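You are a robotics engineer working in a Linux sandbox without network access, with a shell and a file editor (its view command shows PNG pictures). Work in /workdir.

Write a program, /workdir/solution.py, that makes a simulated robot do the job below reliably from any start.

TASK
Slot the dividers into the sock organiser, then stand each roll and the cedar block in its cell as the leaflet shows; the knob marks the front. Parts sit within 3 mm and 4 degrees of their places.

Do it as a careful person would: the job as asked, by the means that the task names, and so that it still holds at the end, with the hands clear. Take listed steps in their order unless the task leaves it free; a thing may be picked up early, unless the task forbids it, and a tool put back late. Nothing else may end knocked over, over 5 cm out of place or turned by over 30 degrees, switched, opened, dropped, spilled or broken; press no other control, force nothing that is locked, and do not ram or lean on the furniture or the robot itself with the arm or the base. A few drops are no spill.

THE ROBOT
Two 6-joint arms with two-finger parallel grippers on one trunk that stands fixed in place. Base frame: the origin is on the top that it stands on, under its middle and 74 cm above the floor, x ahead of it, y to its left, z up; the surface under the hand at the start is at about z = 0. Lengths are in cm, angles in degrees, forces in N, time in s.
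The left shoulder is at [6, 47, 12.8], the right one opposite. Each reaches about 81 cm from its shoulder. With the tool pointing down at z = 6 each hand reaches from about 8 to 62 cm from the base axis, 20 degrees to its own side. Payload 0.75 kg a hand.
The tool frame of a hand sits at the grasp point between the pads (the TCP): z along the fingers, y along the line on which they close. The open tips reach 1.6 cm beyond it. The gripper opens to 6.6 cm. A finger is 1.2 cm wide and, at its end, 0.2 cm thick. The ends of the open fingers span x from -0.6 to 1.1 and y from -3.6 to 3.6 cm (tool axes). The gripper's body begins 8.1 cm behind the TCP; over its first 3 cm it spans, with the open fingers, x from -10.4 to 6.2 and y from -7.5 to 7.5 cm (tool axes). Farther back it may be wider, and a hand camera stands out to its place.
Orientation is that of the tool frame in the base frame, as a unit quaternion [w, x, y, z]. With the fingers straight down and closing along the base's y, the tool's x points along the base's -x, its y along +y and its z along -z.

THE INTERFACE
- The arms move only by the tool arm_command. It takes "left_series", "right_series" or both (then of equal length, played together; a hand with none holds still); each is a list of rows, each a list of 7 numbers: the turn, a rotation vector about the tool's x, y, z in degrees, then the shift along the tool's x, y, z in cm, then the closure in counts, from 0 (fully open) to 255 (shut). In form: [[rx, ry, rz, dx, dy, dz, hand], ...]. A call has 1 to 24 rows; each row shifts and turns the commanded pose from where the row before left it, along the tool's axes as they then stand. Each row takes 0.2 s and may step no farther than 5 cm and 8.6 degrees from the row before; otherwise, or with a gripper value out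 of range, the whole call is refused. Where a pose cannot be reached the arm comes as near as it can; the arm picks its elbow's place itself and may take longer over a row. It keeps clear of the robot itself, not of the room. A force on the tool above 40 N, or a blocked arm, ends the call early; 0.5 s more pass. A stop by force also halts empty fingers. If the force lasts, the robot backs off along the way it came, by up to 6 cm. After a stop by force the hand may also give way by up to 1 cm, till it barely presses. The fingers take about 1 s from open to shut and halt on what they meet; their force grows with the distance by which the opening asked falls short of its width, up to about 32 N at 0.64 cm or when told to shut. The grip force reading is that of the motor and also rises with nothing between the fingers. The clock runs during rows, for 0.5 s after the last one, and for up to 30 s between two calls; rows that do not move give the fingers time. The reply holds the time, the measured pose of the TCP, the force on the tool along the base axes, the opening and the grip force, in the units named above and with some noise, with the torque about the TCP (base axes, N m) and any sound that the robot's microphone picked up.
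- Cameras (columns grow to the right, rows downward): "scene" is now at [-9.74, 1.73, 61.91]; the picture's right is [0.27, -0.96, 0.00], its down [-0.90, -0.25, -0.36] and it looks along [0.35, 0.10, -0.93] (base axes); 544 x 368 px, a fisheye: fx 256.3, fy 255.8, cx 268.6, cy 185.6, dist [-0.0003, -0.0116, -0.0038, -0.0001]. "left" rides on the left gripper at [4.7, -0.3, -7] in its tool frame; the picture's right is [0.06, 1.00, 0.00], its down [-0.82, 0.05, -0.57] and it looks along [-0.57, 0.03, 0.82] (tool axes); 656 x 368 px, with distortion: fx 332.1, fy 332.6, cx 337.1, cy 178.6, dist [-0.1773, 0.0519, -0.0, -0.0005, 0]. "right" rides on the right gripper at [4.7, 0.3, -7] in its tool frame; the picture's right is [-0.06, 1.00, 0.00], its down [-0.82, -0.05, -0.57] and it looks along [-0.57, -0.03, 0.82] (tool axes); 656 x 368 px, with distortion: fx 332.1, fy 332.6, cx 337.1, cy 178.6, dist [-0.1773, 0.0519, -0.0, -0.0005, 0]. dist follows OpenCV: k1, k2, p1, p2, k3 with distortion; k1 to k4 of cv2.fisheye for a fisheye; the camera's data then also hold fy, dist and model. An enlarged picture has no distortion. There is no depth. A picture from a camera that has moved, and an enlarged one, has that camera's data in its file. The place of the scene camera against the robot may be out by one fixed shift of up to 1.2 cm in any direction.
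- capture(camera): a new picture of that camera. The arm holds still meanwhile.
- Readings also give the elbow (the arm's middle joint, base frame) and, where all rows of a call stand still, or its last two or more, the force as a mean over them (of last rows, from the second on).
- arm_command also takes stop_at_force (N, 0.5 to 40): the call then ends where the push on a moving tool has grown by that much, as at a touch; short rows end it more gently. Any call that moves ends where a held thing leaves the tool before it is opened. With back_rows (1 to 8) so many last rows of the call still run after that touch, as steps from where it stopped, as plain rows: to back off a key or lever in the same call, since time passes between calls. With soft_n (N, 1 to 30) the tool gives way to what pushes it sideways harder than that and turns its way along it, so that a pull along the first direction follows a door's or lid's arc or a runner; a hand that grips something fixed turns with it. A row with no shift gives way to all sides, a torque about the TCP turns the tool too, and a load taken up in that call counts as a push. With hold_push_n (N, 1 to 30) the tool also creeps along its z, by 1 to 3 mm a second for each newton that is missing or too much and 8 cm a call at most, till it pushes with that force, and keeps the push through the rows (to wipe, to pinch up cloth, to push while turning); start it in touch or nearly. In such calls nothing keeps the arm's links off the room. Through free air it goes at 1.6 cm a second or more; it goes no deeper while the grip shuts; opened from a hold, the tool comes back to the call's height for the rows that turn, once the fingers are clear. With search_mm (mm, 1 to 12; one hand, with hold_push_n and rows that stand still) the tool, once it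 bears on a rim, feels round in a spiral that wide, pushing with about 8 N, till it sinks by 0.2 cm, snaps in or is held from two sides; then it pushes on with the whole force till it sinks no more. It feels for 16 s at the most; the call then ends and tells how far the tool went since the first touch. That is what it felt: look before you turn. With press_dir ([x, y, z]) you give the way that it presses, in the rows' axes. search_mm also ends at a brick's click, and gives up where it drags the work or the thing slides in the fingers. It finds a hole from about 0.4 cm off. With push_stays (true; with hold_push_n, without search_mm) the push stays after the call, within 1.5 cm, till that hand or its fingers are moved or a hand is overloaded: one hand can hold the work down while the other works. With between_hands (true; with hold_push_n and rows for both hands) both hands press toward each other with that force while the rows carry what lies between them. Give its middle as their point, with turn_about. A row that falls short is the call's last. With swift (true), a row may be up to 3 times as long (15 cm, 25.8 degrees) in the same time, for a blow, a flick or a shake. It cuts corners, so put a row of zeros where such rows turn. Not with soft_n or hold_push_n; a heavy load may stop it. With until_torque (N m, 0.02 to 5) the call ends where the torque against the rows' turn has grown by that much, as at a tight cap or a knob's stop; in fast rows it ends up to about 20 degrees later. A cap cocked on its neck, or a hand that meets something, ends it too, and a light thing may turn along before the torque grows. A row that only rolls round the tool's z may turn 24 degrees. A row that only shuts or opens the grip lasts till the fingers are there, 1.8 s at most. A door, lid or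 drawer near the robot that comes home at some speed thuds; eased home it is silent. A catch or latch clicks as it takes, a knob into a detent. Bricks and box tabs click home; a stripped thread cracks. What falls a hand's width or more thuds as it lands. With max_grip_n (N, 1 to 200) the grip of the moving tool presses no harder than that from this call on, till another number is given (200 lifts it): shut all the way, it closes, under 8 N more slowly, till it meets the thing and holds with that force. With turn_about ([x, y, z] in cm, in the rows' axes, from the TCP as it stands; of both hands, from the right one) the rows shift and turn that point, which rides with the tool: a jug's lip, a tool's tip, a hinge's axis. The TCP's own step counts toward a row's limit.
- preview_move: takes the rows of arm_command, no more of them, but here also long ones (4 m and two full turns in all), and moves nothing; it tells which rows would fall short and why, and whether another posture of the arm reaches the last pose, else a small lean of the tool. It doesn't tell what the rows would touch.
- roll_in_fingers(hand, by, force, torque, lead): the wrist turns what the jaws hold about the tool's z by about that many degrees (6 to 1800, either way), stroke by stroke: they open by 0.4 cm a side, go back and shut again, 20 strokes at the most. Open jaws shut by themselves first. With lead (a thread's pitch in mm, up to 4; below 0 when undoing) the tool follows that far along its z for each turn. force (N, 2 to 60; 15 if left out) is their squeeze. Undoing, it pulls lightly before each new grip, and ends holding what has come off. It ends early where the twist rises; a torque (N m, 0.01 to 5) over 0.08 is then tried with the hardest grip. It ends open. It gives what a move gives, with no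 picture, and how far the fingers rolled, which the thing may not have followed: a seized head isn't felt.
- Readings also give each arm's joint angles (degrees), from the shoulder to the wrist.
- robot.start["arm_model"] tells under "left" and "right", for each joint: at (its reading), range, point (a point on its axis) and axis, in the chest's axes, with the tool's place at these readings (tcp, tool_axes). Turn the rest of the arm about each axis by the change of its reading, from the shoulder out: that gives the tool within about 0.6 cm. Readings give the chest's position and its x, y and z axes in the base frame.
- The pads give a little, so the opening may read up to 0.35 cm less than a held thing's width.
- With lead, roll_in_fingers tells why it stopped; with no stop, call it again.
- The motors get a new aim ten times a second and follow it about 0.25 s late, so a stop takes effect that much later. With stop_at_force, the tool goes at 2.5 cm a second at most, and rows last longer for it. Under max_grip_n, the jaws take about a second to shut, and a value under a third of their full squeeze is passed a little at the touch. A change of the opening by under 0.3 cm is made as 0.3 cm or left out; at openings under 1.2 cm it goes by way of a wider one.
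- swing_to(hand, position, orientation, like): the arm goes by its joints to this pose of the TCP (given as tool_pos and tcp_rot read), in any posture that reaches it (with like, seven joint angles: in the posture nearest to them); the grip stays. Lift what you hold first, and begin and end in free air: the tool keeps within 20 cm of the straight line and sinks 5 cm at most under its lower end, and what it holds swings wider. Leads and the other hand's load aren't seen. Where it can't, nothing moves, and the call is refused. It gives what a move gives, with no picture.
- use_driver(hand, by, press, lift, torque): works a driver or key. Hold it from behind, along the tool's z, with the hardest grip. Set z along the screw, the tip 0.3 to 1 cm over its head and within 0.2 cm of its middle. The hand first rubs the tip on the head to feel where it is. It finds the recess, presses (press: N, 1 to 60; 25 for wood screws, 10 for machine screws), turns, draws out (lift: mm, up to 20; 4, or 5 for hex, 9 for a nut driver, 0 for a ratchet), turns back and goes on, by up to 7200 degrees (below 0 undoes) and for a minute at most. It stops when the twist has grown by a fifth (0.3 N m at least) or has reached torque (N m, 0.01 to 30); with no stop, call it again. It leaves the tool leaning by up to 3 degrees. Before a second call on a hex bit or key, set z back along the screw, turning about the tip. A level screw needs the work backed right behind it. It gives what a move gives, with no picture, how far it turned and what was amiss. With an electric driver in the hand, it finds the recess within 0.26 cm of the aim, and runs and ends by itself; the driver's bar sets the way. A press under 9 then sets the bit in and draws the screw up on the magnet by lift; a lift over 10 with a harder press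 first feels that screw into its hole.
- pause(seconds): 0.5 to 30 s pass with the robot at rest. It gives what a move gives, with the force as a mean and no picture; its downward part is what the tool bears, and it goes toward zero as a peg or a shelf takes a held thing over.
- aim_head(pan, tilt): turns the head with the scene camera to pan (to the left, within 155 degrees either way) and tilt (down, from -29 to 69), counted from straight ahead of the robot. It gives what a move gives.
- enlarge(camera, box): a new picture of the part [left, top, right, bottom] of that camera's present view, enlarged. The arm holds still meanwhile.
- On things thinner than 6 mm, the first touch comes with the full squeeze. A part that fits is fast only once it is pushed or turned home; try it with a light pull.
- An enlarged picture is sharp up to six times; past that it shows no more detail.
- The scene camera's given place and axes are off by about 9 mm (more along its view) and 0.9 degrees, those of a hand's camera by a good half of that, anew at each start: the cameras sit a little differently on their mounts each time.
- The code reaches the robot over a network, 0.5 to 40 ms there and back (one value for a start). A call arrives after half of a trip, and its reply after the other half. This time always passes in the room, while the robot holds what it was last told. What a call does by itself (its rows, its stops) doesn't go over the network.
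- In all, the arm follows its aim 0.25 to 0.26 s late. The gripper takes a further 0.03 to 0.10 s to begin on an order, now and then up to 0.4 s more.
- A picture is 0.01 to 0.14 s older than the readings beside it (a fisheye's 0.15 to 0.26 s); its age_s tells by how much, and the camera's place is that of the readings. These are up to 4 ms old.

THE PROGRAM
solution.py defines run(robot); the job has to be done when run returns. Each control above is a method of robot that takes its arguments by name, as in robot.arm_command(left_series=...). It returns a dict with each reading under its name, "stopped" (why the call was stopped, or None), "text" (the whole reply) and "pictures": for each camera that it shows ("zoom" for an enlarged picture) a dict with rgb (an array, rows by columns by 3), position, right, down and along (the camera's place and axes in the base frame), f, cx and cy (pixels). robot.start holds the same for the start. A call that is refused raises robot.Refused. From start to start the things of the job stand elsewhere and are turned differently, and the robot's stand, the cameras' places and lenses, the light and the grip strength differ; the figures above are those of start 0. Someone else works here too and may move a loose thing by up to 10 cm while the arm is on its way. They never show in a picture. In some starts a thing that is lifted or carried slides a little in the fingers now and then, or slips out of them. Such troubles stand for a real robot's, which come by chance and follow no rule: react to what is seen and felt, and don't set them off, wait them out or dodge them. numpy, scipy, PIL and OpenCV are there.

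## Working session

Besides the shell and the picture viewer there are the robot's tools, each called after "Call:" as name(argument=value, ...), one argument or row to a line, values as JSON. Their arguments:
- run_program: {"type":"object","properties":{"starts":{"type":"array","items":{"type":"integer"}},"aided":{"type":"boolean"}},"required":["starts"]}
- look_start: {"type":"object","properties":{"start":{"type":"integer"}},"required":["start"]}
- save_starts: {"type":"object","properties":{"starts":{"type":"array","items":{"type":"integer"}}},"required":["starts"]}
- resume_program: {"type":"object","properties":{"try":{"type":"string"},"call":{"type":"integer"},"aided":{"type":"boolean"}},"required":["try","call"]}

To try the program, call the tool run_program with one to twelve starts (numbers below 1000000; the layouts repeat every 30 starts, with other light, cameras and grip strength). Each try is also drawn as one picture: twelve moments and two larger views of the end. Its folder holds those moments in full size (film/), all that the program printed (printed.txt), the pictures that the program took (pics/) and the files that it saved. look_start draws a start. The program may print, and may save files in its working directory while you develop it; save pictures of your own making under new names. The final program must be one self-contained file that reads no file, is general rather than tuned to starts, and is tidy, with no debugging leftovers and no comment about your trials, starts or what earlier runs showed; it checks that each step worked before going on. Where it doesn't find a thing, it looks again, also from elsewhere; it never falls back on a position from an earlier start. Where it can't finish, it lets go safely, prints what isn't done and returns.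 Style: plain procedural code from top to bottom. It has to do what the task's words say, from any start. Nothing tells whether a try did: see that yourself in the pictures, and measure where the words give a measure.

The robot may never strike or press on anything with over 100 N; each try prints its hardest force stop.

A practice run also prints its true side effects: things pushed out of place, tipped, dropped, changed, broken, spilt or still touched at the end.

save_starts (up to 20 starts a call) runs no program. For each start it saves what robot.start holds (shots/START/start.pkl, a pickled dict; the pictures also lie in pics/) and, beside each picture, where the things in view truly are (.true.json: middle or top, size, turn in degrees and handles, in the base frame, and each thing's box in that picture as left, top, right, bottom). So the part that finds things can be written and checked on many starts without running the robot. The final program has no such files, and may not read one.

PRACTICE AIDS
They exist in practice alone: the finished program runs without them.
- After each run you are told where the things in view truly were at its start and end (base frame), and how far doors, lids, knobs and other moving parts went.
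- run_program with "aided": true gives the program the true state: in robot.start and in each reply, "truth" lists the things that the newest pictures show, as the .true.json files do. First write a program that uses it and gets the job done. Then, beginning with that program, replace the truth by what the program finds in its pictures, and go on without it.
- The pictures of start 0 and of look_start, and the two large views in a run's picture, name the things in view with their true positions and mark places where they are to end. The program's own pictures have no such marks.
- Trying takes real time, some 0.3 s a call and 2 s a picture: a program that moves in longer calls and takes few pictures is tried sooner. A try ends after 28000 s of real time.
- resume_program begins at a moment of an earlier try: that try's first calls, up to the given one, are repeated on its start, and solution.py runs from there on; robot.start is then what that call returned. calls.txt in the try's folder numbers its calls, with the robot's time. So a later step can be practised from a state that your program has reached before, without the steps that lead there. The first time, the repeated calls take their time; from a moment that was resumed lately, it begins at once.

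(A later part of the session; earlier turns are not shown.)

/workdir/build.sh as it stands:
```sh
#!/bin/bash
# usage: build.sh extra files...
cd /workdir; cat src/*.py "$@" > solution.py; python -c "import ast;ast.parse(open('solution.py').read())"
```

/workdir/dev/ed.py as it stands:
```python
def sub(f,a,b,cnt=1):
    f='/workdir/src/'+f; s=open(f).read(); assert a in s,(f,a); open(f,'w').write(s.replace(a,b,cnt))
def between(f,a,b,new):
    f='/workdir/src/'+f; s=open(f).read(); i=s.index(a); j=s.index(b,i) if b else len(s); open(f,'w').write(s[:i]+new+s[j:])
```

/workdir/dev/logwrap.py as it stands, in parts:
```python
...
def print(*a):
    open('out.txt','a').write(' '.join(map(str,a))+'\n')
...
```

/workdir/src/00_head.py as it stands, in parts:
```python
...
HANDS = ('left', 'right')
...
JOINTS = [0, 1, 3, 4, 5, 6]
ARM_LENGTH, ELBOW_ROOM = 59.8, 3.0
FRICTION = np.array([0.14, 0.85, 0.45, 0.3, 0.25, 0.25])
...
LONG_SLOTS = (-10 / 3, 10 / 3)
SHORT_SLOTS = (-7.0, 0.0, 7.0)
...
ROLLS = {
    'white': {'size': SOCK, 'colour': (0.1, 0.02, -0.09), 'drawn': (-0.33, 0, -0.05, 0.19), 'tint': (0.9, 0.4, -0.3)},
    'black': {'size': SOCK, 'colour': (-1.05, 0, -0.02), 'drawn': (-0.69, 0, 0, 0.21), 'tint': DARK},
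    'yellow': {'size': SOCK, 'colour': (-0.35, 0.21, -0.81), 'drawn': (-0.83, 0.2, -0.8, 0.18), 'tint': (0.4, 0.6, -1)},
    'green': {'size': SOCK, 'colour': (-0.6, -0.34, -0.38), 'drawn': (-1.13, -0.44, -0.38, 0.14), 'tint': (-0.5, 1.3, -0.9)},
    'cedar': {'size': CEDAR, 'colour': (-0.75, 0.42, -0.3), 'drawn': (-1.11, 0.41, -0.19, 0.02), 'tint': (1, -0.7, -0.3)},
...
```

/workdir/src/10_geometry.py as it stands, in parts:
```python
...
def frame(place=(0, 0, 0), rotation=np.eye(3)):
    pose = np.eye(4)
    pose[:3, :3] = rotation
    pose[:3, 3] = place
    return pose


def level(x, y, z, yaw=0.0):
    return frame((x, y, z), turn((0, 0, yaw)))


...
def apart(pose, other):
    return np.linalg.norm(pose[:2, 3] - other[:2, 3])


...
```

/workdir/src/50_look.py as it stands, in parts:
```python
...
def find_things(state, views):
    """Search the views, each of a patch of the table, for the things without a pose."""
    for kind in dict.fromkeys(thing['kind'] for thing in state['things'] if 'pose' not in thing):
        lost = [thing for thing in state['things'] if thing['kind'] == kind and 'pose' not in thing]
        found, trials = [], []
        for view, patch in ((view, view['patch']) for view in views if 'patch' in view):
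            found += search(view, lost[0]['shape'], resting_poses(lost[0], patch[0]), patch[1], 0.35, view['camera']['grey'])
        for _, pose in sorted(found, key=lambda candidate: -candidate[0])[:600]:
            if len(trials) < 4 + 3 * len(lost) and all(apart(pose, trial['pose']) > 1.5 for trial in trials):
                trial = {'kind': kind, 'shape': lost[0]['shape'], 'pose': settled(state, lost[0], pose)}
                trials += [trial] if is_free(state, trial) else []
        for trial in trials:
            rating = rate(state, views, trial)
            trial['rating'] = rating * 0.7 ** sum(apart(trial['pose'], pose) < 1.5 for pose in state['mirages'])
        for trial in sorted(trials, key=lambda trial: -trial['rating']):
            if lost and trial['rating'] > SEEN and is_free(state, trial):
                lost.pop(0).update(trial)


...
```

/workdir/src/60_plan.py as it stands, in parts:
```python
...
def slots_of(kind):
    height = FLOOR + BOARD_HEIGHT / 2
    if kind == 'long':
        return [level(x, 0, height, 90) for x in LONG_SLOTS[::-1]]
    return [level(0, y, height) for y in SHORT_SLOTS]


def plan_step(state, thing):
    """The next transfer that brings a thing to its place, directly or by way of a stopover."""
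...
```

```bash
cd /workdir && cat > dev/t8.py <<'E'
exec(open('dev/lib.py').read())
for d in sorted(glob.glob('runs/021_start*')):
    log=pickle.load(open(d+'/log.pkl','rb'))
    el=[max(abs(r[h+'_elbow'][1]) for n,k,r in log if h+'_elbow' in r) for h in HANDS]
    for f in sorted(glob.glob(d+'/look*.pkl')):
        st,arm,thing,sp=pickle.load(open(f,'rb'))
        if thing['kind']=='white': break
    t=min([t for t in st['things'] if t['kind'] in ROLLS and 'pose' in t],key=lambda t:apart(t['pose'],frame((6,-47,0))))
    out=[]
    for ELBOW_ROOM in (3,2.5,2,1.5):
        p=plan_step(st,t); out.append(round(float(p['cost']),1) if p else None)
    print(d[5:],el,t['kind'],t['pose'][:2,3],out)
E
python3 dev/t8.py
```

```text
021_start10 [48.59, 51.7] yellow [ 22.49 -37.86] [6.5, 7.0, 7.0, 7.1]
021_start12 [47.91, 48.7] yellow [ 27.29 -36.98] [8.5, 8.5, 8.6, 8.6]
021_start13 [48.4, 49.02] yellow [ 27.   -36.14] [8.4, 8.4, 8.3, 8.3]
021_start14 [48.21, 49.0] yellow [ 22.58 -41.1 ] [1.8, 1.9, 2.3, 3.1]
021_start15 [48.11, 47.9] yellow [ 26.56 -36.41] [8.0, 8.4, 8.4, 9.0]
021_start16 [48.21, 49.11] yellow [ 27.49 -36.67] [8.4, 8.4, 8.5, 9.1]
021_start4 [48.22, 48.58] yellow [ 27.26 -37.32] [7.2, 7.2, 7.2, 7.2]
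021_start9 [48.11, 48.8] yellow [ 28.36 -36.66] [8.2, 8.2, 8.5, 8.5]
```

```bash
cd /workdir && python3 - <<'E'
exec(open('dev/ed.py').read())
sub('00_head.py',"59.8, 3.0","59.8, 2.0")
sub('50_look.py','''        found, trials = [], []
''','''        found, trials = [(1, state['organiser']['pose'] @ place) for place in slots_of(kind)], []
''')
sub('50_look.py',"len(trials) < 4 + 3 * len(lost)","len(trials) < 6 + 3 * len(lost)")
sub('60_plan.py','''    if kind == 'long':
        return [level(x, 0, height, 90) for x in LONG_SLOTS[::-1]]
    return [level(0, y, height) for y in SHORT_SLOTS]
''','''    return {'long': [level(x, 0, height, 90) for x in LONG_SLOTS[::-1]],
            'short': [level(0, y, height) for y in SHORT_SLOTS]}.get(kind, [])
''')
E
python3 - <<'E'
import re,glob,collections,numpy as np
R=collections.defaultdict(list)
for f in glob.glob('/workdir/runs/02[01]*/out.txt'):
    for l in open(f):
        m=re.match(r'  rate (\w+) est \[(.*?)\] lean \S+ err \[(.*?)\] tilt \S+ (\S+)',l)
        if m:
            p,e=np.array(m[2].split(),float),np.array(m[3].split(),float)
            inside=abs(p[0])<10 and abs(p[1])<14
            R[m[1],bool(inside),bool(np.linalg.norm(e)<0.6)].append(float(m[4]))
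for k in sorted(R):
    v=np.sort(R[k]); print(k,len(v),v[:3] if k[2] else v[-4:],np.median(v))
E
```

```text
('black', False, False) 179 [0.45 0.46 0.49 0.49] 0.28
('black', False, True) 102 [0.4  0.47 0.48] 0.78
('black', True, False) 158 [0.58 0.59 0.59 0.59] 0.31
('black', True, True) 156 [0.48 0.53 0.53] 0.64
('cedar', False, False) 90 [0.36 0.36 0.36 0.37] 0.09
('cedar', False, True) 42 [1.13 1.13 1.13] 1.15
('cedar', True, True) 92 [0.63 0.63 0.64] 0.68
('green', False, False) 84 [0.35 0.36 0.37 0.38] 0.11
('green', False, True) 41 [0.92 0.92 0.93] 0.96
('green', True, True) 93 [0.71 0.71 0.72] 0.77
('long', False, False) 111 [0.51 0.51 0.52 0.53] 0.42
('long', False, True) 29 [0.36 0.54 0.54] 0.6
('long', True, True) 240 [0.53 0.55 0.55] 0.62
('purple', False, False) 196 [0.32 0.33 0.33 0.35] 0.07
('purple', False, True) 36 [0.43 0.45 0.49] 0.67
('purple', True, True) 92 [0.71 0.71 0.71] 0.78
('red', False, False) 90 [0.34 0.35 0.35 0.36] 0.07
('red', False, True) 43 [0.98 1.   1.  ] 1.08
('red', True, True) 91 [0.82 0.83 0.83] 0.9
('short', False, False) 161 [0.52 0.52 0.52 0.52] 0.43
('short', False, True) 50 [0.53 0.54 0.54] 0.685
('short', True, False) 71 [0.69 0.69 0.69 0.69] 0.67
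('short', True, True) 305 [0.61 0.61 0.62] 0.67
('white', False, False) 145 [0.5  0.53 0.54 0.55] 0.35
('white', False, True) 39 [0.65 0.67 0.7 ] 0.85
('white', True, False) 53 [0.67 0.68 0.68 0.68] 0.31
('white', True, True) 222 [0.39 0.64 0.65] 0.74
('yellow', False, False) 90 [0.34 0.36 0.36 0.37] 0.09
('yellow', False, True) 41 [1.05 1.05 1.06] 1.08
('yellow', True, True) 93 [0.76 0.76 0.76] 0.84
```

```bash
cd /workdir && ./build.sh dev/logwrap.py dev/hooks.py && python3 -c "import ast;ast.parse(open('solution.py').read())" && df -h /workdir | tail -1 && du -sh runs
```

```text
/dev/vda        252G  4.6G   77G   6% /
3.1G	runs
```

Call:
run_program(
  starts=[15,16,10,17,18,19,20,21],
  aided=true,
)

```text
start 15: the program ran to its end; ended at 868 s after 702 calls; force stops 0; side effects: none; picture: runs/022_start15/film.png
truly, at the start (base frame, cm): sock organiser middle [36.5, 2.0, 4.4], turned -90.0 degrees; long divider middle [43.0, 35.0, 2.9], turned -90.0 degrees; long divider middle [39.0, 35.0, 2.9], turned -90.0 degrees; short divider middle [35.0, 35.0, 2.9], turned -90.0 degrees; short divider middle [31.0, 35.0, 2.9], turned -90.0 degrees; short divider middle [27.0, 35.0, 2.9], turned -90.0 degrees; sock roll middle [35.5, -37.2, 4.0], turned -90.0 degrees; sock roll middle [43.7, -20.8, 4.0], turned -90.0 degrees; sock roll middle [27.3, -29.0, 4.0], turned -90.0 degrees; sock roll middle [43.7, -37.2, 4.0], turned -90.0 degrees; sock roll middle [43.7, -29.0, 4.0], turned -90.0 degrees; sock roll middle [27.3, -37.2, 4.0], turned -90.0 degrees; rolled tie middle [35.5, -20.8, 4.2], turned -90.0 degrees; rolled tie middle [27.3, -20.8, 4.2], turned -90.0 degrees; cedar block middle [35.5, -29.0, 3.9], turned -90.0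 degrees; sock tray middle [35.5, -29.0, 0.6], turned -90.0 degrees
truly, at the end (base frame, cm): sock organiser middle [36.5, 2.0, 4.4], turned -90.0 degrees; long divider middle [41.0, 2.0, 3.3], turned -90.0 degrees; long divider middle [34.3, 2.1, 3.3], turned -90.0 degrees; short divider middle [37.7, 9.0, 3.3], turned 0.0 degrees; short divider middle [37.7, 2.0, 3.3], turned 0.0 degrees; short divider middle [37.7, -5.0, 3.3], turned 180.0 degrees; sock roll middle [44.4, 5.5, 4.4], turned -75.0 degrees; sock roll middle [44.5, 12.4, 4.4], turned -74.0 degrees; sock roll middle [37.7, 12.5, 4.4], turned -35.0 degrees; sock roll middle [37.8, 5.8, 4.4], turned -59.0 degrees; sock roll middle [31.1, 12.5, 4.4], turned 21.0 degrees; sock roll middle [31.2, 5.6, 4.4], turned -133.0 degrees; rolled tie middle [44.3, -8.5, 4.6], turned -122.0 degrees; rolled tie middle [37.7, -8.4, 4.6], turned -89.0 degrees; cedar block middle [31.1, -1.4, 4.3], turned -89.0 degrees; divider tray middle [34.7, 35.0, 1.0], turned -90.0 degrees
truly, parts that move: socket bar switch turns from -6 (shut) to 6 (open) degrees: -6 at the start, -6 to -6 on the way, -6 at the end

start 16: the program ran to its end; ended at 881 s after 717 calls; force stops 0; side effects: none; picture: runs/022_start16/film.png
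truly, at the start (base frame, cm): sock organiser middle [36.5, 2.0, 4.4], turned -90.0 degrees; long divider middle [43.0, 35.0, 2.9], turned -90.0 degrees; long divider middle [39.0, 35.0, 2.9], turned -90.0 degrees; short divider middle [35.0, 35.0, 2.9], turned -90.0 degrees; short divider middle [31.0, 35.0, 2.9], turned -90.0 degrees; short divider middle [27.0, 35.0, 2.9], turned -90.0 degrees; sock roll middle [35.5, -37.2, 4.0], turned -90.0 degrees; sock roll middle [43.7, -20.8, 4.0], turned -90.0 degrees; sock roll middle [27.3, -29.0, 4.0], turned -90.0 degrees; sock roll middle [43.7, -37.2, 4.0], turned -90.0 degrees; sock roll middle [43.7, -29.0, 4.0], turned -90.0 degrees; sock roll middle [27.3, -37.2, 4.0], turned -90.0 degrees; rolled tie middle [35.5, -20.8, 4.2], turned -90.0 degrees; rolled tie middle [27.3, -20.8, 4.2], turned -90.0 degrees; cedar block middle [35.5, -29.0, 3.9], turned -90.0 degrees; sock tray middle [35.5, -29.0, 0.6], turned -90.0 degrees
truly, at the end (base frame, cm): sock organiser middle [36.5, 2.0, 4.4], turned -90.0 degrees; long divider middle [41.1, 1.9, 3.3], turned -90.0 degrees; long divider middle [34.4, 1.9, 3.3], turned -90.0 degrees; short divider middle [37.7, 8.9, 3.3], turned 0.0 degrees; short divider middle [37.7, 1.9, 3.3], turned 0.0 degrees; short divider middle [37.7, -5.1, 3.3], turned 180.0 degrees; sock roll middle [44.6, 5.5, 4.4], turned -75.0 degrees; sock roll middle [44.4, 12.3, 4.4], turned -60.0 degrees; sock roll middle [37.9, 5.4, 4.4], turned -165.0 degrees; sock roll middle [37.8, 12.4, 4.4], turned 15.0 degrees; sock roll middle [31.0, 12.4, 4.4], turned 15.0 degrees; sock roll middle [31.0, 5.4, 4.4], turned -16.0 degrees; rolled tie middle [44.4, -8.6, 4.6], turned -120.0 degrees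; rolled tie middle [37.8, -8.5, 4.6], turned -90.0 degrees; cedar block middle [31.1, -1.6, 4.3], turned -89.0 degrees; divider tray middle [34.6, 35.0, 1.0], turned -90.0 degrees
truly, parts that move: socket bar switch turns from -6 (shut) to 6 (open) degrees: -6 at the start, -6 to -6 on the way, -6 at the end

start 10: the program ran to its end; ended at 1021 s after 869 calls; force stops 0; side effects: none; picture: runs/022_start10/film.png
truly, at the start (base frame, cm): sock organiser middle [31.5, 2.0, 4.4], turned -90.0 degrees; long divider middle [38.0, 35.0, 2.9], turned -90.0 degrees; long divider middle [34.0, 35.0, 2.9], turned -90.0 degrees; short divider middle [30.0, 35.0, 2.9], turned -90.0 degrees; short divider middle [26.0, 35.0, 2.9], turned -90.0 degrees; short divider middle [22.0, 35.0, 2.9], turned -90.0 degrees; sock roll middle [30.5, -37.2, 4.0], turned -90.0 degrees; sock roll middle [38.7, -20.8, 4.0], turned -90.0 degrees; sock roll middle [22.3, -29.0, 4.0], turned -90.0 degrees; sock roll middle [38.7, -37.2, 4.0], turned -90.0 degrees; sock roll middle [38.7, -29.0, 4.0], turned -90.0 degrees; sock roll middle [22.3, -37.2, 4.0], turned -90.0 degrees; rolled tie middle [30.5, -20.8, 4.2], turned -90.0 degrees; rolled tie middle [22.3, -20.8, 4.2], turned -90.0 degrees; cedar block middle [30.5, -29.0, 3.9], turned -90.0 degrees; sock tray middle [30.5, -29.0, 0.6], turned -90.0 degrees
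truly, at the end (base frame, cm): sock organiser middle [31.5, 2.0, 4.4], turned -90.0 degrees; long divider middle [29.3, 2.1, 3.3], turned -90.0 degrees; long divider middle [36.0, 2.1, 3.3], turned -90.0 degrees; short divider middle [32.6, 9.1, 3.3], turned 0.0 degrees; short divider middle [32.7, -5.0, 3.3], turned 180.0 degrees; short divider middle [32.6, 2.0, 3.3], turned 180.0 degrees; sock roll middle [39.5, 5.4, 4.4], turned -105.0 degrees; sock roll middle [39.4, 12.6, 4.4], turned -62.0 degrees; sock roll middle [32.6, 5.6, 4.4], turned 18.0 degrees; sock roll middle [32.7, 12.5, 4.4], turned -30.0 degrees; sock roll middle [26.1, 12.5, 4.4], turned 27.0 degrees; sock roll middle [26.0, 5.6, 4.4], turned 45.0 degrees; rolled tie middle [39.4, -8.4, 4.6], turned -139.0 degrees; rolled tie middle [32.7, -8.3, 4.6], turned -86.0 degrees; cedar block middle [25.9, -1.5, 4.3], turned -90.0 degrees; divider tray middle [29.6, 35.0, 1.0], turned -90.0 degrees
truly, parts that move: socket bar switch turns from -6 (shut) to 6 (open) degrees: -6 at the start, -6 to -6 on the way, -6 at the end

start 17: the program ran to its end; ended at 1005 s after 831 calls; force stops 0; side effects: none; picture: runs/022_start17/film.png
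truly, at the start (base frame, cm): sock organiser middle [36.5, 2.0, 4.4], turned -90.0 degrees; long divider middle [43.8, 34.4, 2.9], turned -88.0 degrees; long divider middle [39.8, 34.2, 2.9], turned -88.0 degrees; short divider middle [35.8, 34.1, 2.9], turned -88.0 degrees; short divider middle [31.8, 33.9, 2.9], turned -88.0 degrees; short divider middle [27.8, 33.8, 2.9], turned -88.0 degrees; sock roll middle [35.5, -37.2, 4.0], turned -90.0 degrees; sock roll middle [43.7, -20.8, 4.0], turned -90.0 degrees; sock roll middle [27.3, -29.0, 4.0], turned -90.0 degrees; sock roll middle [43.7, -37.2, 4.0], turned -90.0 degrees; sock roll middle [43.7, -29.0, 4.0], turned -90.0 degrees; sock roll middle [27.3, -37.2, 4.0], turned -90.0 degrees; rolled tie middle [35.5, -20.8, 4.2], turned -90.0 degrees; rolled tie middle [27.3, -20.8, 4.2], turned -90.0 degrees; cedar block middle [35.5, -29.0, 3.9], turned -90.0 degrees; sock tray middle [35.5, -29.0, 0.6], turned -90.0 degrees
truly, at the end (base frame, cm): sock organiser middle [36.5, 2.0, 4.4], turned -90.0 degrees; long divider middle [41.1, 1.9, 3.3], turned -90.0 degrees; long divider middle [34.4, 1.9, 3.3], turned -90.0 degrees; short divider middle [37.8, 8.8, 3.3], turned 0.0 degrees; short divider middle [37.7, 1.9, 3.3], turned 0.0 degrees; short divider middle [37.7, -5.1, 3.3], turned 0.0 degrees; sock roll middle [44.5, 5.3, 4.4], turned -90.0 degrees; sock roll middle [44.5, 12.3, 4.4], turned -76.0 degrees; sock roll middle [37.8, 12.4, 4.4], turned -29.0 degrees; sock roll middle [38.0, 5.3, 4.4], turned -75.0 degrees; sock roll middle [31.0, 12.6, 4.4], turned 29.0 degrees; sock roll middle [31.2, 5.3, 4.4], turned 28.0 degrees; rolled tie middle [44.5, -8.5, 4.6], turned -121.0 degrees; rolled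 tie middle [37.9, -8.5, 4.6], turned -91.0 degrees; cedar block middle [31.1, -1.6, 4.3], turned -90.0 degrees; divider tray middle [35.0, 34.0, 1.0], turned -87.0 degrees
truly, parts that move: socket bar switch turns from -6 (shut) to 6 (open) degrees: -6 at the start, -6 to -6 on the way, -6 at the end

start 18: the program ran to its end; ended at 919 s after 726 calls; force stops 0; side effects: none; picture: runs/022_start18/film.png
truly, at the start (base frame, cm): sock organiser middle [36.6, 2.6, 4.4], turned -90.0 degrees; long divider middle [43.0, 35.0, 2.9], turned -90.0 degrees; long divider middle [39.0, 35.0, 2.9], turned -90.0 degrees; short divider middle [35.0, 35.0, 2.9], turned -90.0 degrees; short divider middle [31.0, 35.0, 2.9], turned -90.0 degrees; short divider middle [27.0, 35.0, 2.9], turned -90.0 degrees; sock roll middle [35.5, -37.2, 4.0], turned -90.0 degrees; sock roll middle [43.7, -20.8, 4.0], turned -90.0 degrees; sock roll middle [27.3, -29.0, 4.0], turned -90.0 degrees; sock roll middle [43.7, -37.2, 4.0], turned -90.0 degrees; sock roll middle [43.7, -29.0, 4.0], turned -90.0 degrees; sock roll middle [27.3, -37.2, 4.0], turned -90.0 degrees; rolled tie middle [35.5, -20.8, 4.2], turned -90.0 degrees; rolled tie middle [27.3, -20.8, 4.2], turned -90.0 degrees; cedar block middle [35.5, -29.0, 3.9], turned -90.0 degrees; sock tray middle [35.5, -29.0, 0.6], turned -90.0 degrees
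truly, at the end (base frame, cm): sock organiser middle [36.6, 2.6, 4.4], turned -90.0 degrees; long divider middle [41.2, 2.5, 3.3], turned -90.0 degrees; long divider middle [34.5, 2.5, 3.3], turned -90.0 degrees; short divider middle [37.8, 9.5, 3.3], turned 0.0 degrees; short divider middle [37.8, 2.5, 3.3], turned 0.0 degrees; short divider middle [37.8, -4.5, 3.3], turned 180.0 degrees; sock roll middle [44.6, 13.1, 4.4], turned -12.0 degrees; sock roll middle [44.6, 6.0, 4.4], turned -90.0 degrees; sock roll middle [37.8, 6.1, 4.4], turned -135.0 degrees; sock roll middle [37.9, 13.0, 4.4], turned 14.0 degrees; sock roll middle [31.3, 13.0, 4.4], turned 16.0 degrees; sock roll middle [31.2, 6.0, 4.4], turned -1.0 degrees; rolled tie middle [44.5, -7.9, 4.6], turned -120.0 degrees; rolled tie middle [37.9, -8.0, 4.6], turned -90.0 degrees; cedar block middle [31.1, -1.0, 4.3], turned -90.0 degrees; divider tray middle [34.6, 35.0, 1.0], turned -90.0 degrees
truly, parts that move: socket bar switch turns from -6 (shut) to 6 (open) degrees: -6 at the start, -6 to -6 on the way, -6 at the end

start 19: the program ran to its end; ended at 422 s after 309 calls; force stops 0; side effects: none; picture: runs/022_start19/film.png
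truly, at the start (base frame, cm): sock organiser middle [31.5, -3.0, 4.4], turned -90.0 degrees; long divider middle [38.0, 30.0, 2.9], turned -90.0 degrees; long divider middle [34.0, 30.0, 2.9], turned -90.0 degrees; short divider middle [30.0, 30.0, 2.9], turned -90.0 degrees; short divider middle [26.0, 30.0, 2.9], turned -90.0 degrees; short divider middle [22.0, 30.0, 2.9], turned -90.0 degrees; sock roll middle [30.5, -42.2, 4.0], turned -90.0 degrees; sock roll middle [38.7, -25.8, 4.0], turned -90.0 degrees; sock roll middle [22.3, -34.0, 4.0], turned -90.0 degrees; sock roll middle [38.7, -42.2, 4.0], turned -90.0 degrees; sock roll middle [38.7, -34.0, 4.0], turned -90.0 degrees; sock roll middle [22.3, -42.2, 4.0], turned -90.0 degrees; rolled tie middle [30.5, -25.8, 4.2], turned -90.0 degrees; rolled tie middle [22.3, -25.8, 4.2], turned -90.0 degrees; cedar block middle [30.5, -34.0, 3.9], turned -90.0 degrees; sock tray middle [30.5, -34.0, 0.6], turned -90.0 degrees
truly, at the end (base frame, cm): sock organiser middle [32.1, -2.9, 4.4], turned -89.0 degrees; long divider middle [26.5, -4.6, 3.7], turned -87.0 degrees; long divider middle [36.7, -2.6, 3.3], turned -89.0 degrees; short divider middle [30.0, 30.0, 2.9], turned -90.0 degrees; short divider middle [32.9, -1.5, 6.3], turned 163.0 degrees; short divider middle [22.0, 30.0, 2.9], turned -90.0 degrees; sock roll middle [30.5, -42.2, 4.0], turned -90.0 degrees; sock roll middle [38.7, -25.8, 4.0], turned -90.0 degrees; sock roll middle [22.3, -34.0, 4.0], turned -90.0 degrees; sock roll middle [38.7, -42.2, 4.0], turned -90.0 degrees; sock roll middle [38.7, -34.0, 4.0], turned -90.0 degrees; sock roll middle [22.3, -42.2, 4.0], turned -90.0 degrees; rolled tie middle [30.5, -25.8, 4.2],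 turned -90.0 degrees; rolled tie middle [22.3, -25.8, 4.2], turned -90.0 degrees; cedar block middle [30.5, -34.0, 3.9], turned -90.0 degrees; sock tray middle [30.5, -34.0, 0.6], turned -90.0 degrees
truly, parts that move: socket bar switch turns from -6 (shut) to 6 (open) degrees: -6 at the start, -6 to -6 on the way, -6 at the end

start 20: the program ran to its end; ended at 841 s after 690 calls; force stops 0; side effects: none; picture: runs/022_start20/film.png
truly, at the start (base frame, cm): sock organiser middle [31.5, 2.0, 4.4], turned -90.0 degrees; long divider middle [38.0, 35.0, 2.9], turned -90.0 degrees; long divider middle [34.0, 35.0, 2.9], turned -90.0 degrees; short divider middle [30.0, 35.0, 2.9], turned -90.0 degrees; short divider middle [26.0, 35.0, 2.9], turned -90.0 degrees; short divider middle [22.0, 35.0, 2.9], turned -90.0 degrees; sock roll middle [30.5, -37.2, 4.0], turned -90.0 degrees; sock roll middle [38.7, -20.8, 4.0], turned -90.0 degrees; sock roll middle [22.3, -29.0, 4.0], turned -90.0 degrees; sock roll middle [38.7, -37.2, 4.0], turned -90.0 degrees; sock roll middle [38.7, -29.0, 4.0], turned -90.0 degrees; sock roll middle [22.3, -37.2, 4.0], turned -90.0 degrees; rolled tie middle [30.5, -20.8, 4.2], turned -90.0 degrees; rolled tie middle [22.3, -20.8, 4.2], turned -90.0 degrees; cedar block middle [30.5, -29.0, 3.9], turned -90.0 degrees; sock tray middle [30.5, -29.0, 0.6], turned -90.0 degrees
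truly, at the end (base frame, cm): sock organiser middle [31.5, 2.0, 4.4], turned -90.0 degrees; long divider middle [29.3, 1.9, 3.3], turned -90.0 degrees; long divider middle [36.0, 1.9, 3.3], turned -90.0 degrees; short divider middle [32.7, 8.9, 3.3], turned 0.0 degrees; short divider middle [32.7, 1.9, 3.3], turned 0.0 degrees; short divider middle [32.7, -5.1, 3.3], turned -180.0 degrees; sock roll middle [39.4, 12.4, 4.4], turned -17.0 degrees; sock roll middle [39.4, 5.6, 4.4], turned -91.0 degrees; sock roll middle [32.8, 12.5, 4.4], turned -14.0 degrees; sock roll middle [32.6, 5.5, 4.4], turned -44.0 degrees; sock roll middle [25.9, 12.5, 4.4], turned 29.0 degrees; sock roll middle [26.0, 5.4, 4.4], turned 31.0 degrees; rolled tie middle [39.4, -8.5, 4.6], turned -75.0 degrees; rolled tie middle [32.7, -8.4, 4.6], turned -90.0 degrees; cedar block middle [26.0, -1.7, 4.3], turned -90.0 degrees; divider tray middle [30.0, 35.0, 1.0], turned -90.0 degrees
truly, parts that move: socket bar switch turns from -6 (shut) to 6 (open) degrees: -6 at the start, -6 to -6 on the way, -6 at the end

start 21: the program ran to its end; ended at 858 s after 700 calls; force stops 0; side effects: none; picture: runs/022_start21/film.png
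truly, at the start (base frame, cm): sock organiser middle [36.5, 2.0, 4.4], turned -90.0 degrees; long divider middle [43.8, 34.1, 2.9], turned -90.0 degrees; long divider middle [39.8, 34.1, 2.9], turned -90.0 degrees; short divider middle [35.8, 34.1, 2.9], turned -90.0 degrees; short divider middle [31.8, 34.1, 2.9], turned -90.0 degrees; short divider middle [27.8, 34.1, 2.9], turned -90.0 degrees; sock roll middle [35.5, -37.2, 4.0], turned -90.0 degrees; sock roll middle [43.7, -20.8, 4.0], turned -90.0 degrees; sock roll middle [27.3, -29.0, 4.0], turned -90.0 degrees; sock roll middle [43.7, -37.2, 4.0], turned -90.0 degrees; sock roll middle [43.7, -29.0, 4.0], turned -90.0 degrees; sock roll middle [27.3, -37.2, 4.0], turned -90.0 degrees; rolled tie middle [34.0, -20.4, 4.2], turned 85.0 degrees; rolled tie middle [27.3, -20.8, 4.2], turned -90.0 degrees; cedar block middle [35.5, -29.0, 3.9], turned -90.0 degrees; sock tray middle [35.5, -29.0, 0.6], turned -90.0 degrees
truly, at the end (base frame, cm): sock organiser middle [36.5, 2.0, 4.4], turned -90.0 degrees; long divider middle [41.0, 1.9, 3.3], turned -90.0 degrees; long divider middle [34.4, 1.9, 3.3], turned -90.0 degrees; short divider middle [37.7, 8.9, 3.3], turned 0.0 degrees; short divider middle [37.7, 1.9, 3.3], turned 0.0 degrees; short divider middle [37.7, -5.1, 3.3], turned 0.0 degrees; sock roll middle [44.5, 12.4, 4.4], turned -30.0 degrees; sock roll middle [44.5, 5.5, 4.4], turned -74.0 degrees; sock roll middle [37.8, 12.6, 4.4], turned -44.0 degrees; sock roll middle [37.7, 5.4, 4.4], turned -59.0 degrees; sock roll middle [31.0, 12.6, 4.4], turned 15.0 degrees; sock roll middle [31.1, 5.5, 4.4], turned 30.0 degrees; rolled tie middle [44.4, -8.7, 4.6], turned 56.0 degrees; rolled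 tie middle [37.6, -8.6, 4.6], turned -90.0 degrees; cedar block middle [31.1, -1.6, 4.3], turned -90.0 degrees; divider tray middle [35.5, 34.1, 1.0], turned -90.0 degrees
truly, parts that move: socket bar switch turns from -6 (shut) to 6 (open) degrees: -6 at the start, -6 to -6 on the way, -6 at the end
```

```bash
cd /workdir && python3 dev/sum2.py 022 12
```

```text
## 022_start10 ['Done: all dividers and rolls are in their places.', 'cpu 70 wall 579'] [0.2  0.17 0.14 0.13] transfers 24
   LOOKFAIL 381 black est [ 0.2  10.46  5.91] lean 0.8 err [-0.   -0.24  0.01] tilt 1 sup 0.31 slid [0. 0. 0.]
   356 black r al0.0 ti30 -> 38 None False black est [ 0.12 10.78  4.39] lean 0.1 err [ 0.02 -0.32 -0.01] tilt 0
   584 purple r al0.0 ti0 -> 30 None False purple est [  0.01 -10.74   4.57] lean 0.2 err [ 0.11 -0.24 -0.03] tilt 0
   614 purple r al0.0 ti0 -> 28 None False purple est [  0.12 -10.72   4.57] lean 0.2 err [ 0.02 -0.22 -0.03] tilt 0
   LOOKFAIL 675 red est [ -2.21 -22.77   4.2 ] lean 0.0 err [7.59 2.43 0.  ] tilt 0 sup 0.03 
   671 red r al0.0 ti5 -> 4 it was not where it had been None no pose
   LOOKFAIL 774 black est [0.02 3.6  5.63] lean 0.0 err [-0.58  0.5   0.93] tilt 1 sup 0.27 slid [0. 0. 0.]
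   LOOKFAIL 776 black est [0.02 3.6  5.63] lean 0.0 err [-0.58  0.5   0.93] tilt 1 sup 0.29 slid [0. 0. 0.]
   750 black l al0.0 ti0 -> 35 it was lost from sight on the way down False black est [-0.07  3.54  4.37] lean 0.1 err [-0.57  0.54 -0.03] ti
## 022_start15 ['Done: all dividers and rolls are in their places.', 'cpu 57 wall 482'] [0.32 0.19 0.17 0.12] transfers 18
## 022_start16 ['Done: all dividers and rolls are in their places.', 'cpu 58 wall 472'] [0.23 0.22 0.2  0.14] transfers 19
   420 black r al0.0 ti20 -> 34 None False black est [-0.15  3.24  4.35] lean 0.2 err [-0.15 -0.06 -0.05] tilt 0
## 022_start17 ['Done: all dividers and rolls are in their places.', 'cpu 62 wall 551'] [0.36 0.26 0.24 0.24] transfers 21
   252 short l al0.0 ti0 -> 86 None True short est [-0.06  7.08  3.08] lean 0.1 err [-0.16  0.28 -0.22] tilt 0
   445 black r al0.0 ti20 -> 38 None False black est [-0.22  3.31  4.36] lean 0.3 err [-0.12  0.01 -0.04] tilt 0
   LOOKFAIL 559 black est [-19.02  -0.05   3.6 ] lean 0.0 err [ 2.08 -8.15 -0.  ] tilt 0 sup 0.03 
   552 black l al0.0 ti0 -> 7 it was not where it had been None no pose
   567 black l al0.0 ti0 -> 33 None False black est [ 0.23 10.31  4.38] lean 0.1 err [-0.17  0.01 -0.02] tilt 0
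## 022_start18 ['Done: all dividers and rolls are in their places.', 'cpu 57 wall 492'] [0.19 0.17 0.14 0.14] transfers 19
   LOOKFAIL 309 white est [-19.01  -5.88   3.62] lean 0.1 err [3.09 6.02 0.02] tilt 0 sup 0.03 
   302 white l al0.0 ti0 -> 7 it was not where it had been None no pose
## 022_start19 ['Not done: a long piece, because it was not found.', 'Not done: a short piece, because it was not found.', 'Not done: a short piece, because it is not in its place.'] [29.06 28.98 28.94 21.  ] transfers 6
   LOOKFAIL 168 short est [ 0.9  -7.06 10.18] lean 0.2 err [ 0.1   0.04 -0.22] tilt 14 sup 0.21 slid [0. 0. 0.]
   LOOKFAIL 179 short est [-0.17 -6.87  9.36] lean 1.2 err [ 0.13  0.03 -0.24] tilt 19 sup 0.09 slid [0. 0. 0.]
   STRAIGHTEN 182
   LOOKFAIL 206 short est [ 1.06 -7.02 10.16] lean 0.5 err [ 0.68 -0.09 -0.14] tilt 21 sup 0.08 slid [0. 0. 0.]
   LOOKFAIL 208 short est [ 1.06 -7.02 10.16] lean 0.5 err [ 0.68 -0.09 -0.14] tilt 21 sup 0.12 slid [0. 0. 0.]
   LOOKFAIL 211 short est [-0.01 -6.94  9.9 ] lean 0.4 err [ 0.61 -0.12 -0.2 ] tilt 21 sup 0.07 slid [0. 0. 0.]
   LOOKFAIL 213 short est [-0.01 -6.94  9.9 ] lean 0.4 err [ 0.61 -0.12 -0.1 ] tilt 21 sup 0.07 slid [0. 0. 0.]
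   150 short r al0.0 ti0 -> 73 it did not go into its slots False short est [-0.1   0.    3.14] lean 0.3 err [-3.4  -0.02 -0.16] tilt 0
   SURVEY 233 True lost ['long']
   LOOKFAIL 238 short est [-0.65 -0.02  3.14] lean 0.3 err [-0.38 -1.5  -3.46] tilt 11 sup 0.04 
   233 short r al0.0 ti0 -> 5 it was not where it had been None no pose
   SURVEY 246 True lost ['short']
## 022_start20 ['Done: all dividers and rolls are in their places.', 'cpu 56 wall 481'] [0.2  0.13 0.11 0.11] transfers 18
## 022_start21 ['Done: all dividers and rolls are in their places.', 'cpu 55 wall 469'] [0.2  0.17 0.14 0.14] transfers 19
   LOOKFAIL 370 white est [  6.02 -22.65   4.  ] lean 0.0 err [ 2.92 -0.45  0.  ] tilt 0 sup 0.22 
   364 white r al0.0 ti30 -> 6 it was not where it had been None no pose
```

```bash
cd /workdir && awk '/^===== 150/,/^RESULT 223/' runs/022_start19/out.txt | cut -c1-230; python3 - <<'E'
import pickle
log=pickle.load(open('/workdir/runs/022_start19/log.pkl','rb'))
for i in range(150,226):
    n,k,r=log[i]
    if r.get('truth'): print(i,n,[(t['name'][:5],t['centre'],t['tilt']) for t in r['truth'] if 'divider' in t['name'] and t['centre'][1]<20]) if n=='capture' else None
E
```

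```text
===== 150 short r c1.8 al0.0 ti0 yaw0>-0 [32. -3.]>[ 32. -10.]
  fit@157 sho:89/0.86 org:613/0.59 lon:185/0.77 lon:273/0.74 | rig[ 0.01 -0.04 -0.03  0.03  0.03  0.11] sho[ 0.04 -0.04  0.    0.   -0.    0.18] org[ 0.07 -0.06  0.    0.    0.    0.  ]
look 157 short est [-0.06 -0.01  3.14] lean 0.3 err [ 0.04 -0.01 -0.16] tilt 0 sup 0.86 
  lowered 160 [-0.08 -0.03 -0.09 -0.17  0.12 -0.04] [3.2 4.9 4.7]
  fit@168 sho:200/0.21 org:284/0.62 lon:200/0.66 lon:71/0.09 | lef[ 0.01  0.06 -0.01  0.02  0.06  0.08] rig[-0.02 -0.02  0.01 -0.01 -0.01 -0.01] sho[-0.17  0.   -0.15 -0.27  1.39  0.15]
LOOKFAIL 168 short est [ 0.9  -7.06 10.18] lean 0.2 err [ 0.1   0.04 -0.22] tilt 14 sup 0.21 slid [0. 0. 0.]
  fit@170 sho:213/0.79 org:300/0.62 lon:197/0.66 lon:71/0.09 | lef[0.01 0.04 0.01 0.05 0.01 0.07] rig[-0.01 -0.01  0.01 -0.04  0.   -0.02] sho[-0.01 -0.05  0.06 -2.37 14.13 -0.82]
look 170 short est [ 0.85 -7.08 10.24] lean 14.2 err [ 0.05  0.02 -0.16] tilt 14 sup 0.79 slid [ 0.   -0.04 14.11]
  lowered 177 [-0.1   0.12  1.98  0.32  1.18  0.08] [ 7.3 13.9  3.7]
  fit@179 sho:211/0.09 org:283/0.57 lon:217/0.58 lon:64/0.03 | lef[ 0.01  0.03  0.   -0.01  0.02  0.05] rig[-0.   -0.03 -0.01 -0.03  0.05 -0.05] sho[ 0.02 -0.02 -0.06 -0.13 -0.87 -0.13]
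LOOKFAIL 179 short est [-0.17 -6.87  9.36] lean 1.2 err [ 0.13  0.03 -0.24] tilt 19 sup 0.09 slid [0. 0. 0.]
  fit@181 sho:209/0.78 org:288/0.60 lon:203/0.62 lon:73/0.03 | lef[ 0.01 -0.    0.01 -0.01  0.01  0.05] rig[-0.02  0.   -0.01 -0.05  0.05 -0.05] sho[-0.1  -0.01  0.09 -0.64 17.87  0.23]
look 181 short est [-0.27 -6.9   9.45] lean 19.1 err [ 0.03 -0.   -0.15] tilt 19 sup 0.78 slid [ 0.06 -0.12 17.82]
STRAIGHTEN 182
  lowered 203 [ 0.1   0.05  0.03 -0.11 -0.31  0.41] [-2.4  4.1  8.5]
  fit@206 sho:196/0.08 org:287/0.55 lon:193/0.61 lon:74/0.06 | lef[-0.05  0.03 -0.02  0.    0.09 -0.21] rig[-0.06 -0.02 -0.01  0.02  0.05 -0.09] sho[ 0.04 -0.01 -0.08  0.02 -1.07 -0.13]
LOOKFAIL 206 short est [ 1.06 -7.02 10.16] lean 0.5 err [ 0.68 -0.09 -0.14] tilt 21 sup 0.08 slid [0. 0. 0.]
  fit@208 sho:194/0.12 org:283/0.55 lon:191/0.62 lon:73/0.06 | lef[-0.04  0.02 -0.02  0.01  0.1  -0.2 ] rig[-0.06 -0.02 -0.    0.04  0.05 -0.1 ] sho[ 0.03  0.09 -0.26 -1.48 -1.67  0.08]
LOOKFAIL 208 short est [ 1.06 -7.02 10.16] lean 0.5 err [ 0.68 -0.09 -0.14] tilt 21 sup 0.12 slid [0. 0. 0.]
  fit@211 sho:196/0.07 org:285/0.54 lon:185/0.49 lon:124/0.04 | lef[-0.05  0.02 -0.02  0.03  0.12 -0.19] rig[-0.05 -0.01 -0.03  0.03  0.07 -0.12] sho[-0.04 -0.01  0.01  0.01 -0.36 -0.12]
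LOOKFAIL 211 short est [-0.01 -6.94  9.9 ] lean 0.4 err [ 0.61 -0.12 -0.2 ] tilt 21 sup 0.07 slid [0. 0. 0.]
  fit@213 sho:203/0.07 org:285/0.53 lon:176/0.52 lon:123/0.04 | lef[-0.05  0.01 -0.02  0.01  0.11 -0.19] rig[-0.05 -0.   -0.03  0.03  0.07 -0.12] sho[-0.1   0.   -0.21 -0.21  3.22 -0.06]
LOOKFAIL 213 short est [-0.01 -6.94  9.9 ] lean 0.4 err [ 0.61 -0.12 -0.1 ] tilt 21 sup 0.07 slid [0. 0. 0.]
PUT_BACK 213
  lowered 221 [ 0.37 -0.25  4.03 -0.17 -0.15 -0.29] [11.8  7.8 15.4]
RESULT 223 it did not go into its slots False short est [-0.1   0.    3.14] lean 0.3 err [-3.4  -0.02 -0.16] tilt 0
155 capture [('long ', [29.3, -3.0, 3.3], 0), ('long ', [36.0, -3.0, 3.3], 0), ('short', [32.6, -3.0, 3.3], 0)]
166 capture [('long ', [29.1, -3.6, 5.9], 12), ('long ', [36.0, -3.1, 3.3], 0), ('short', [33.5, -10.1, 10.4], 14)]
168 capture [('long ', [29.1, -3.6, 5.9], 12), ('long ', [36.0, -3.1, 3.3], 0), ('short', [33.5, -10.1, 10.4], 14)]
177 capture [('long ', [28.3, -3.3, 5.7], 28), ('long ', [36.0, -2.9, 3.3], 0), ('short', [32.4, -9.9, 9.6], 19)]
179 capture [('long ', [28.3, -3.3, 5.7], 29), ('long ', [36.0, -2.9, 3.3], 0), ('short', [32.4, -9.9, 9.6], 19)]
204 capture [('long ', [26.5, -4.9, 3.7], 90), ('long ', [36.6, -3.1, 3.3], 0), ('short', [33.8, -10.0, 10.3], 21)]
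206 capture [('long ', [26.5, -4.9, 3.7], 90), ('long ', [36.6, -3.1, 3.3], 0), ('short', [33.8, -10.0, 10.3], 21)]
209 capture [('long ', [26.5, -4.9, 3.7], 90), ('long ', [36.6, -3.1, 3.3], 0), ('short', [32.8, -9.9, 10.1], 21)]
211 capture [('long ', [26.5, -4.9, 3.7], 90), ('long ', [36.6, -3.1, 3.3], 0), ('short', [32.8, -9.9, 10.0], 21)]
```

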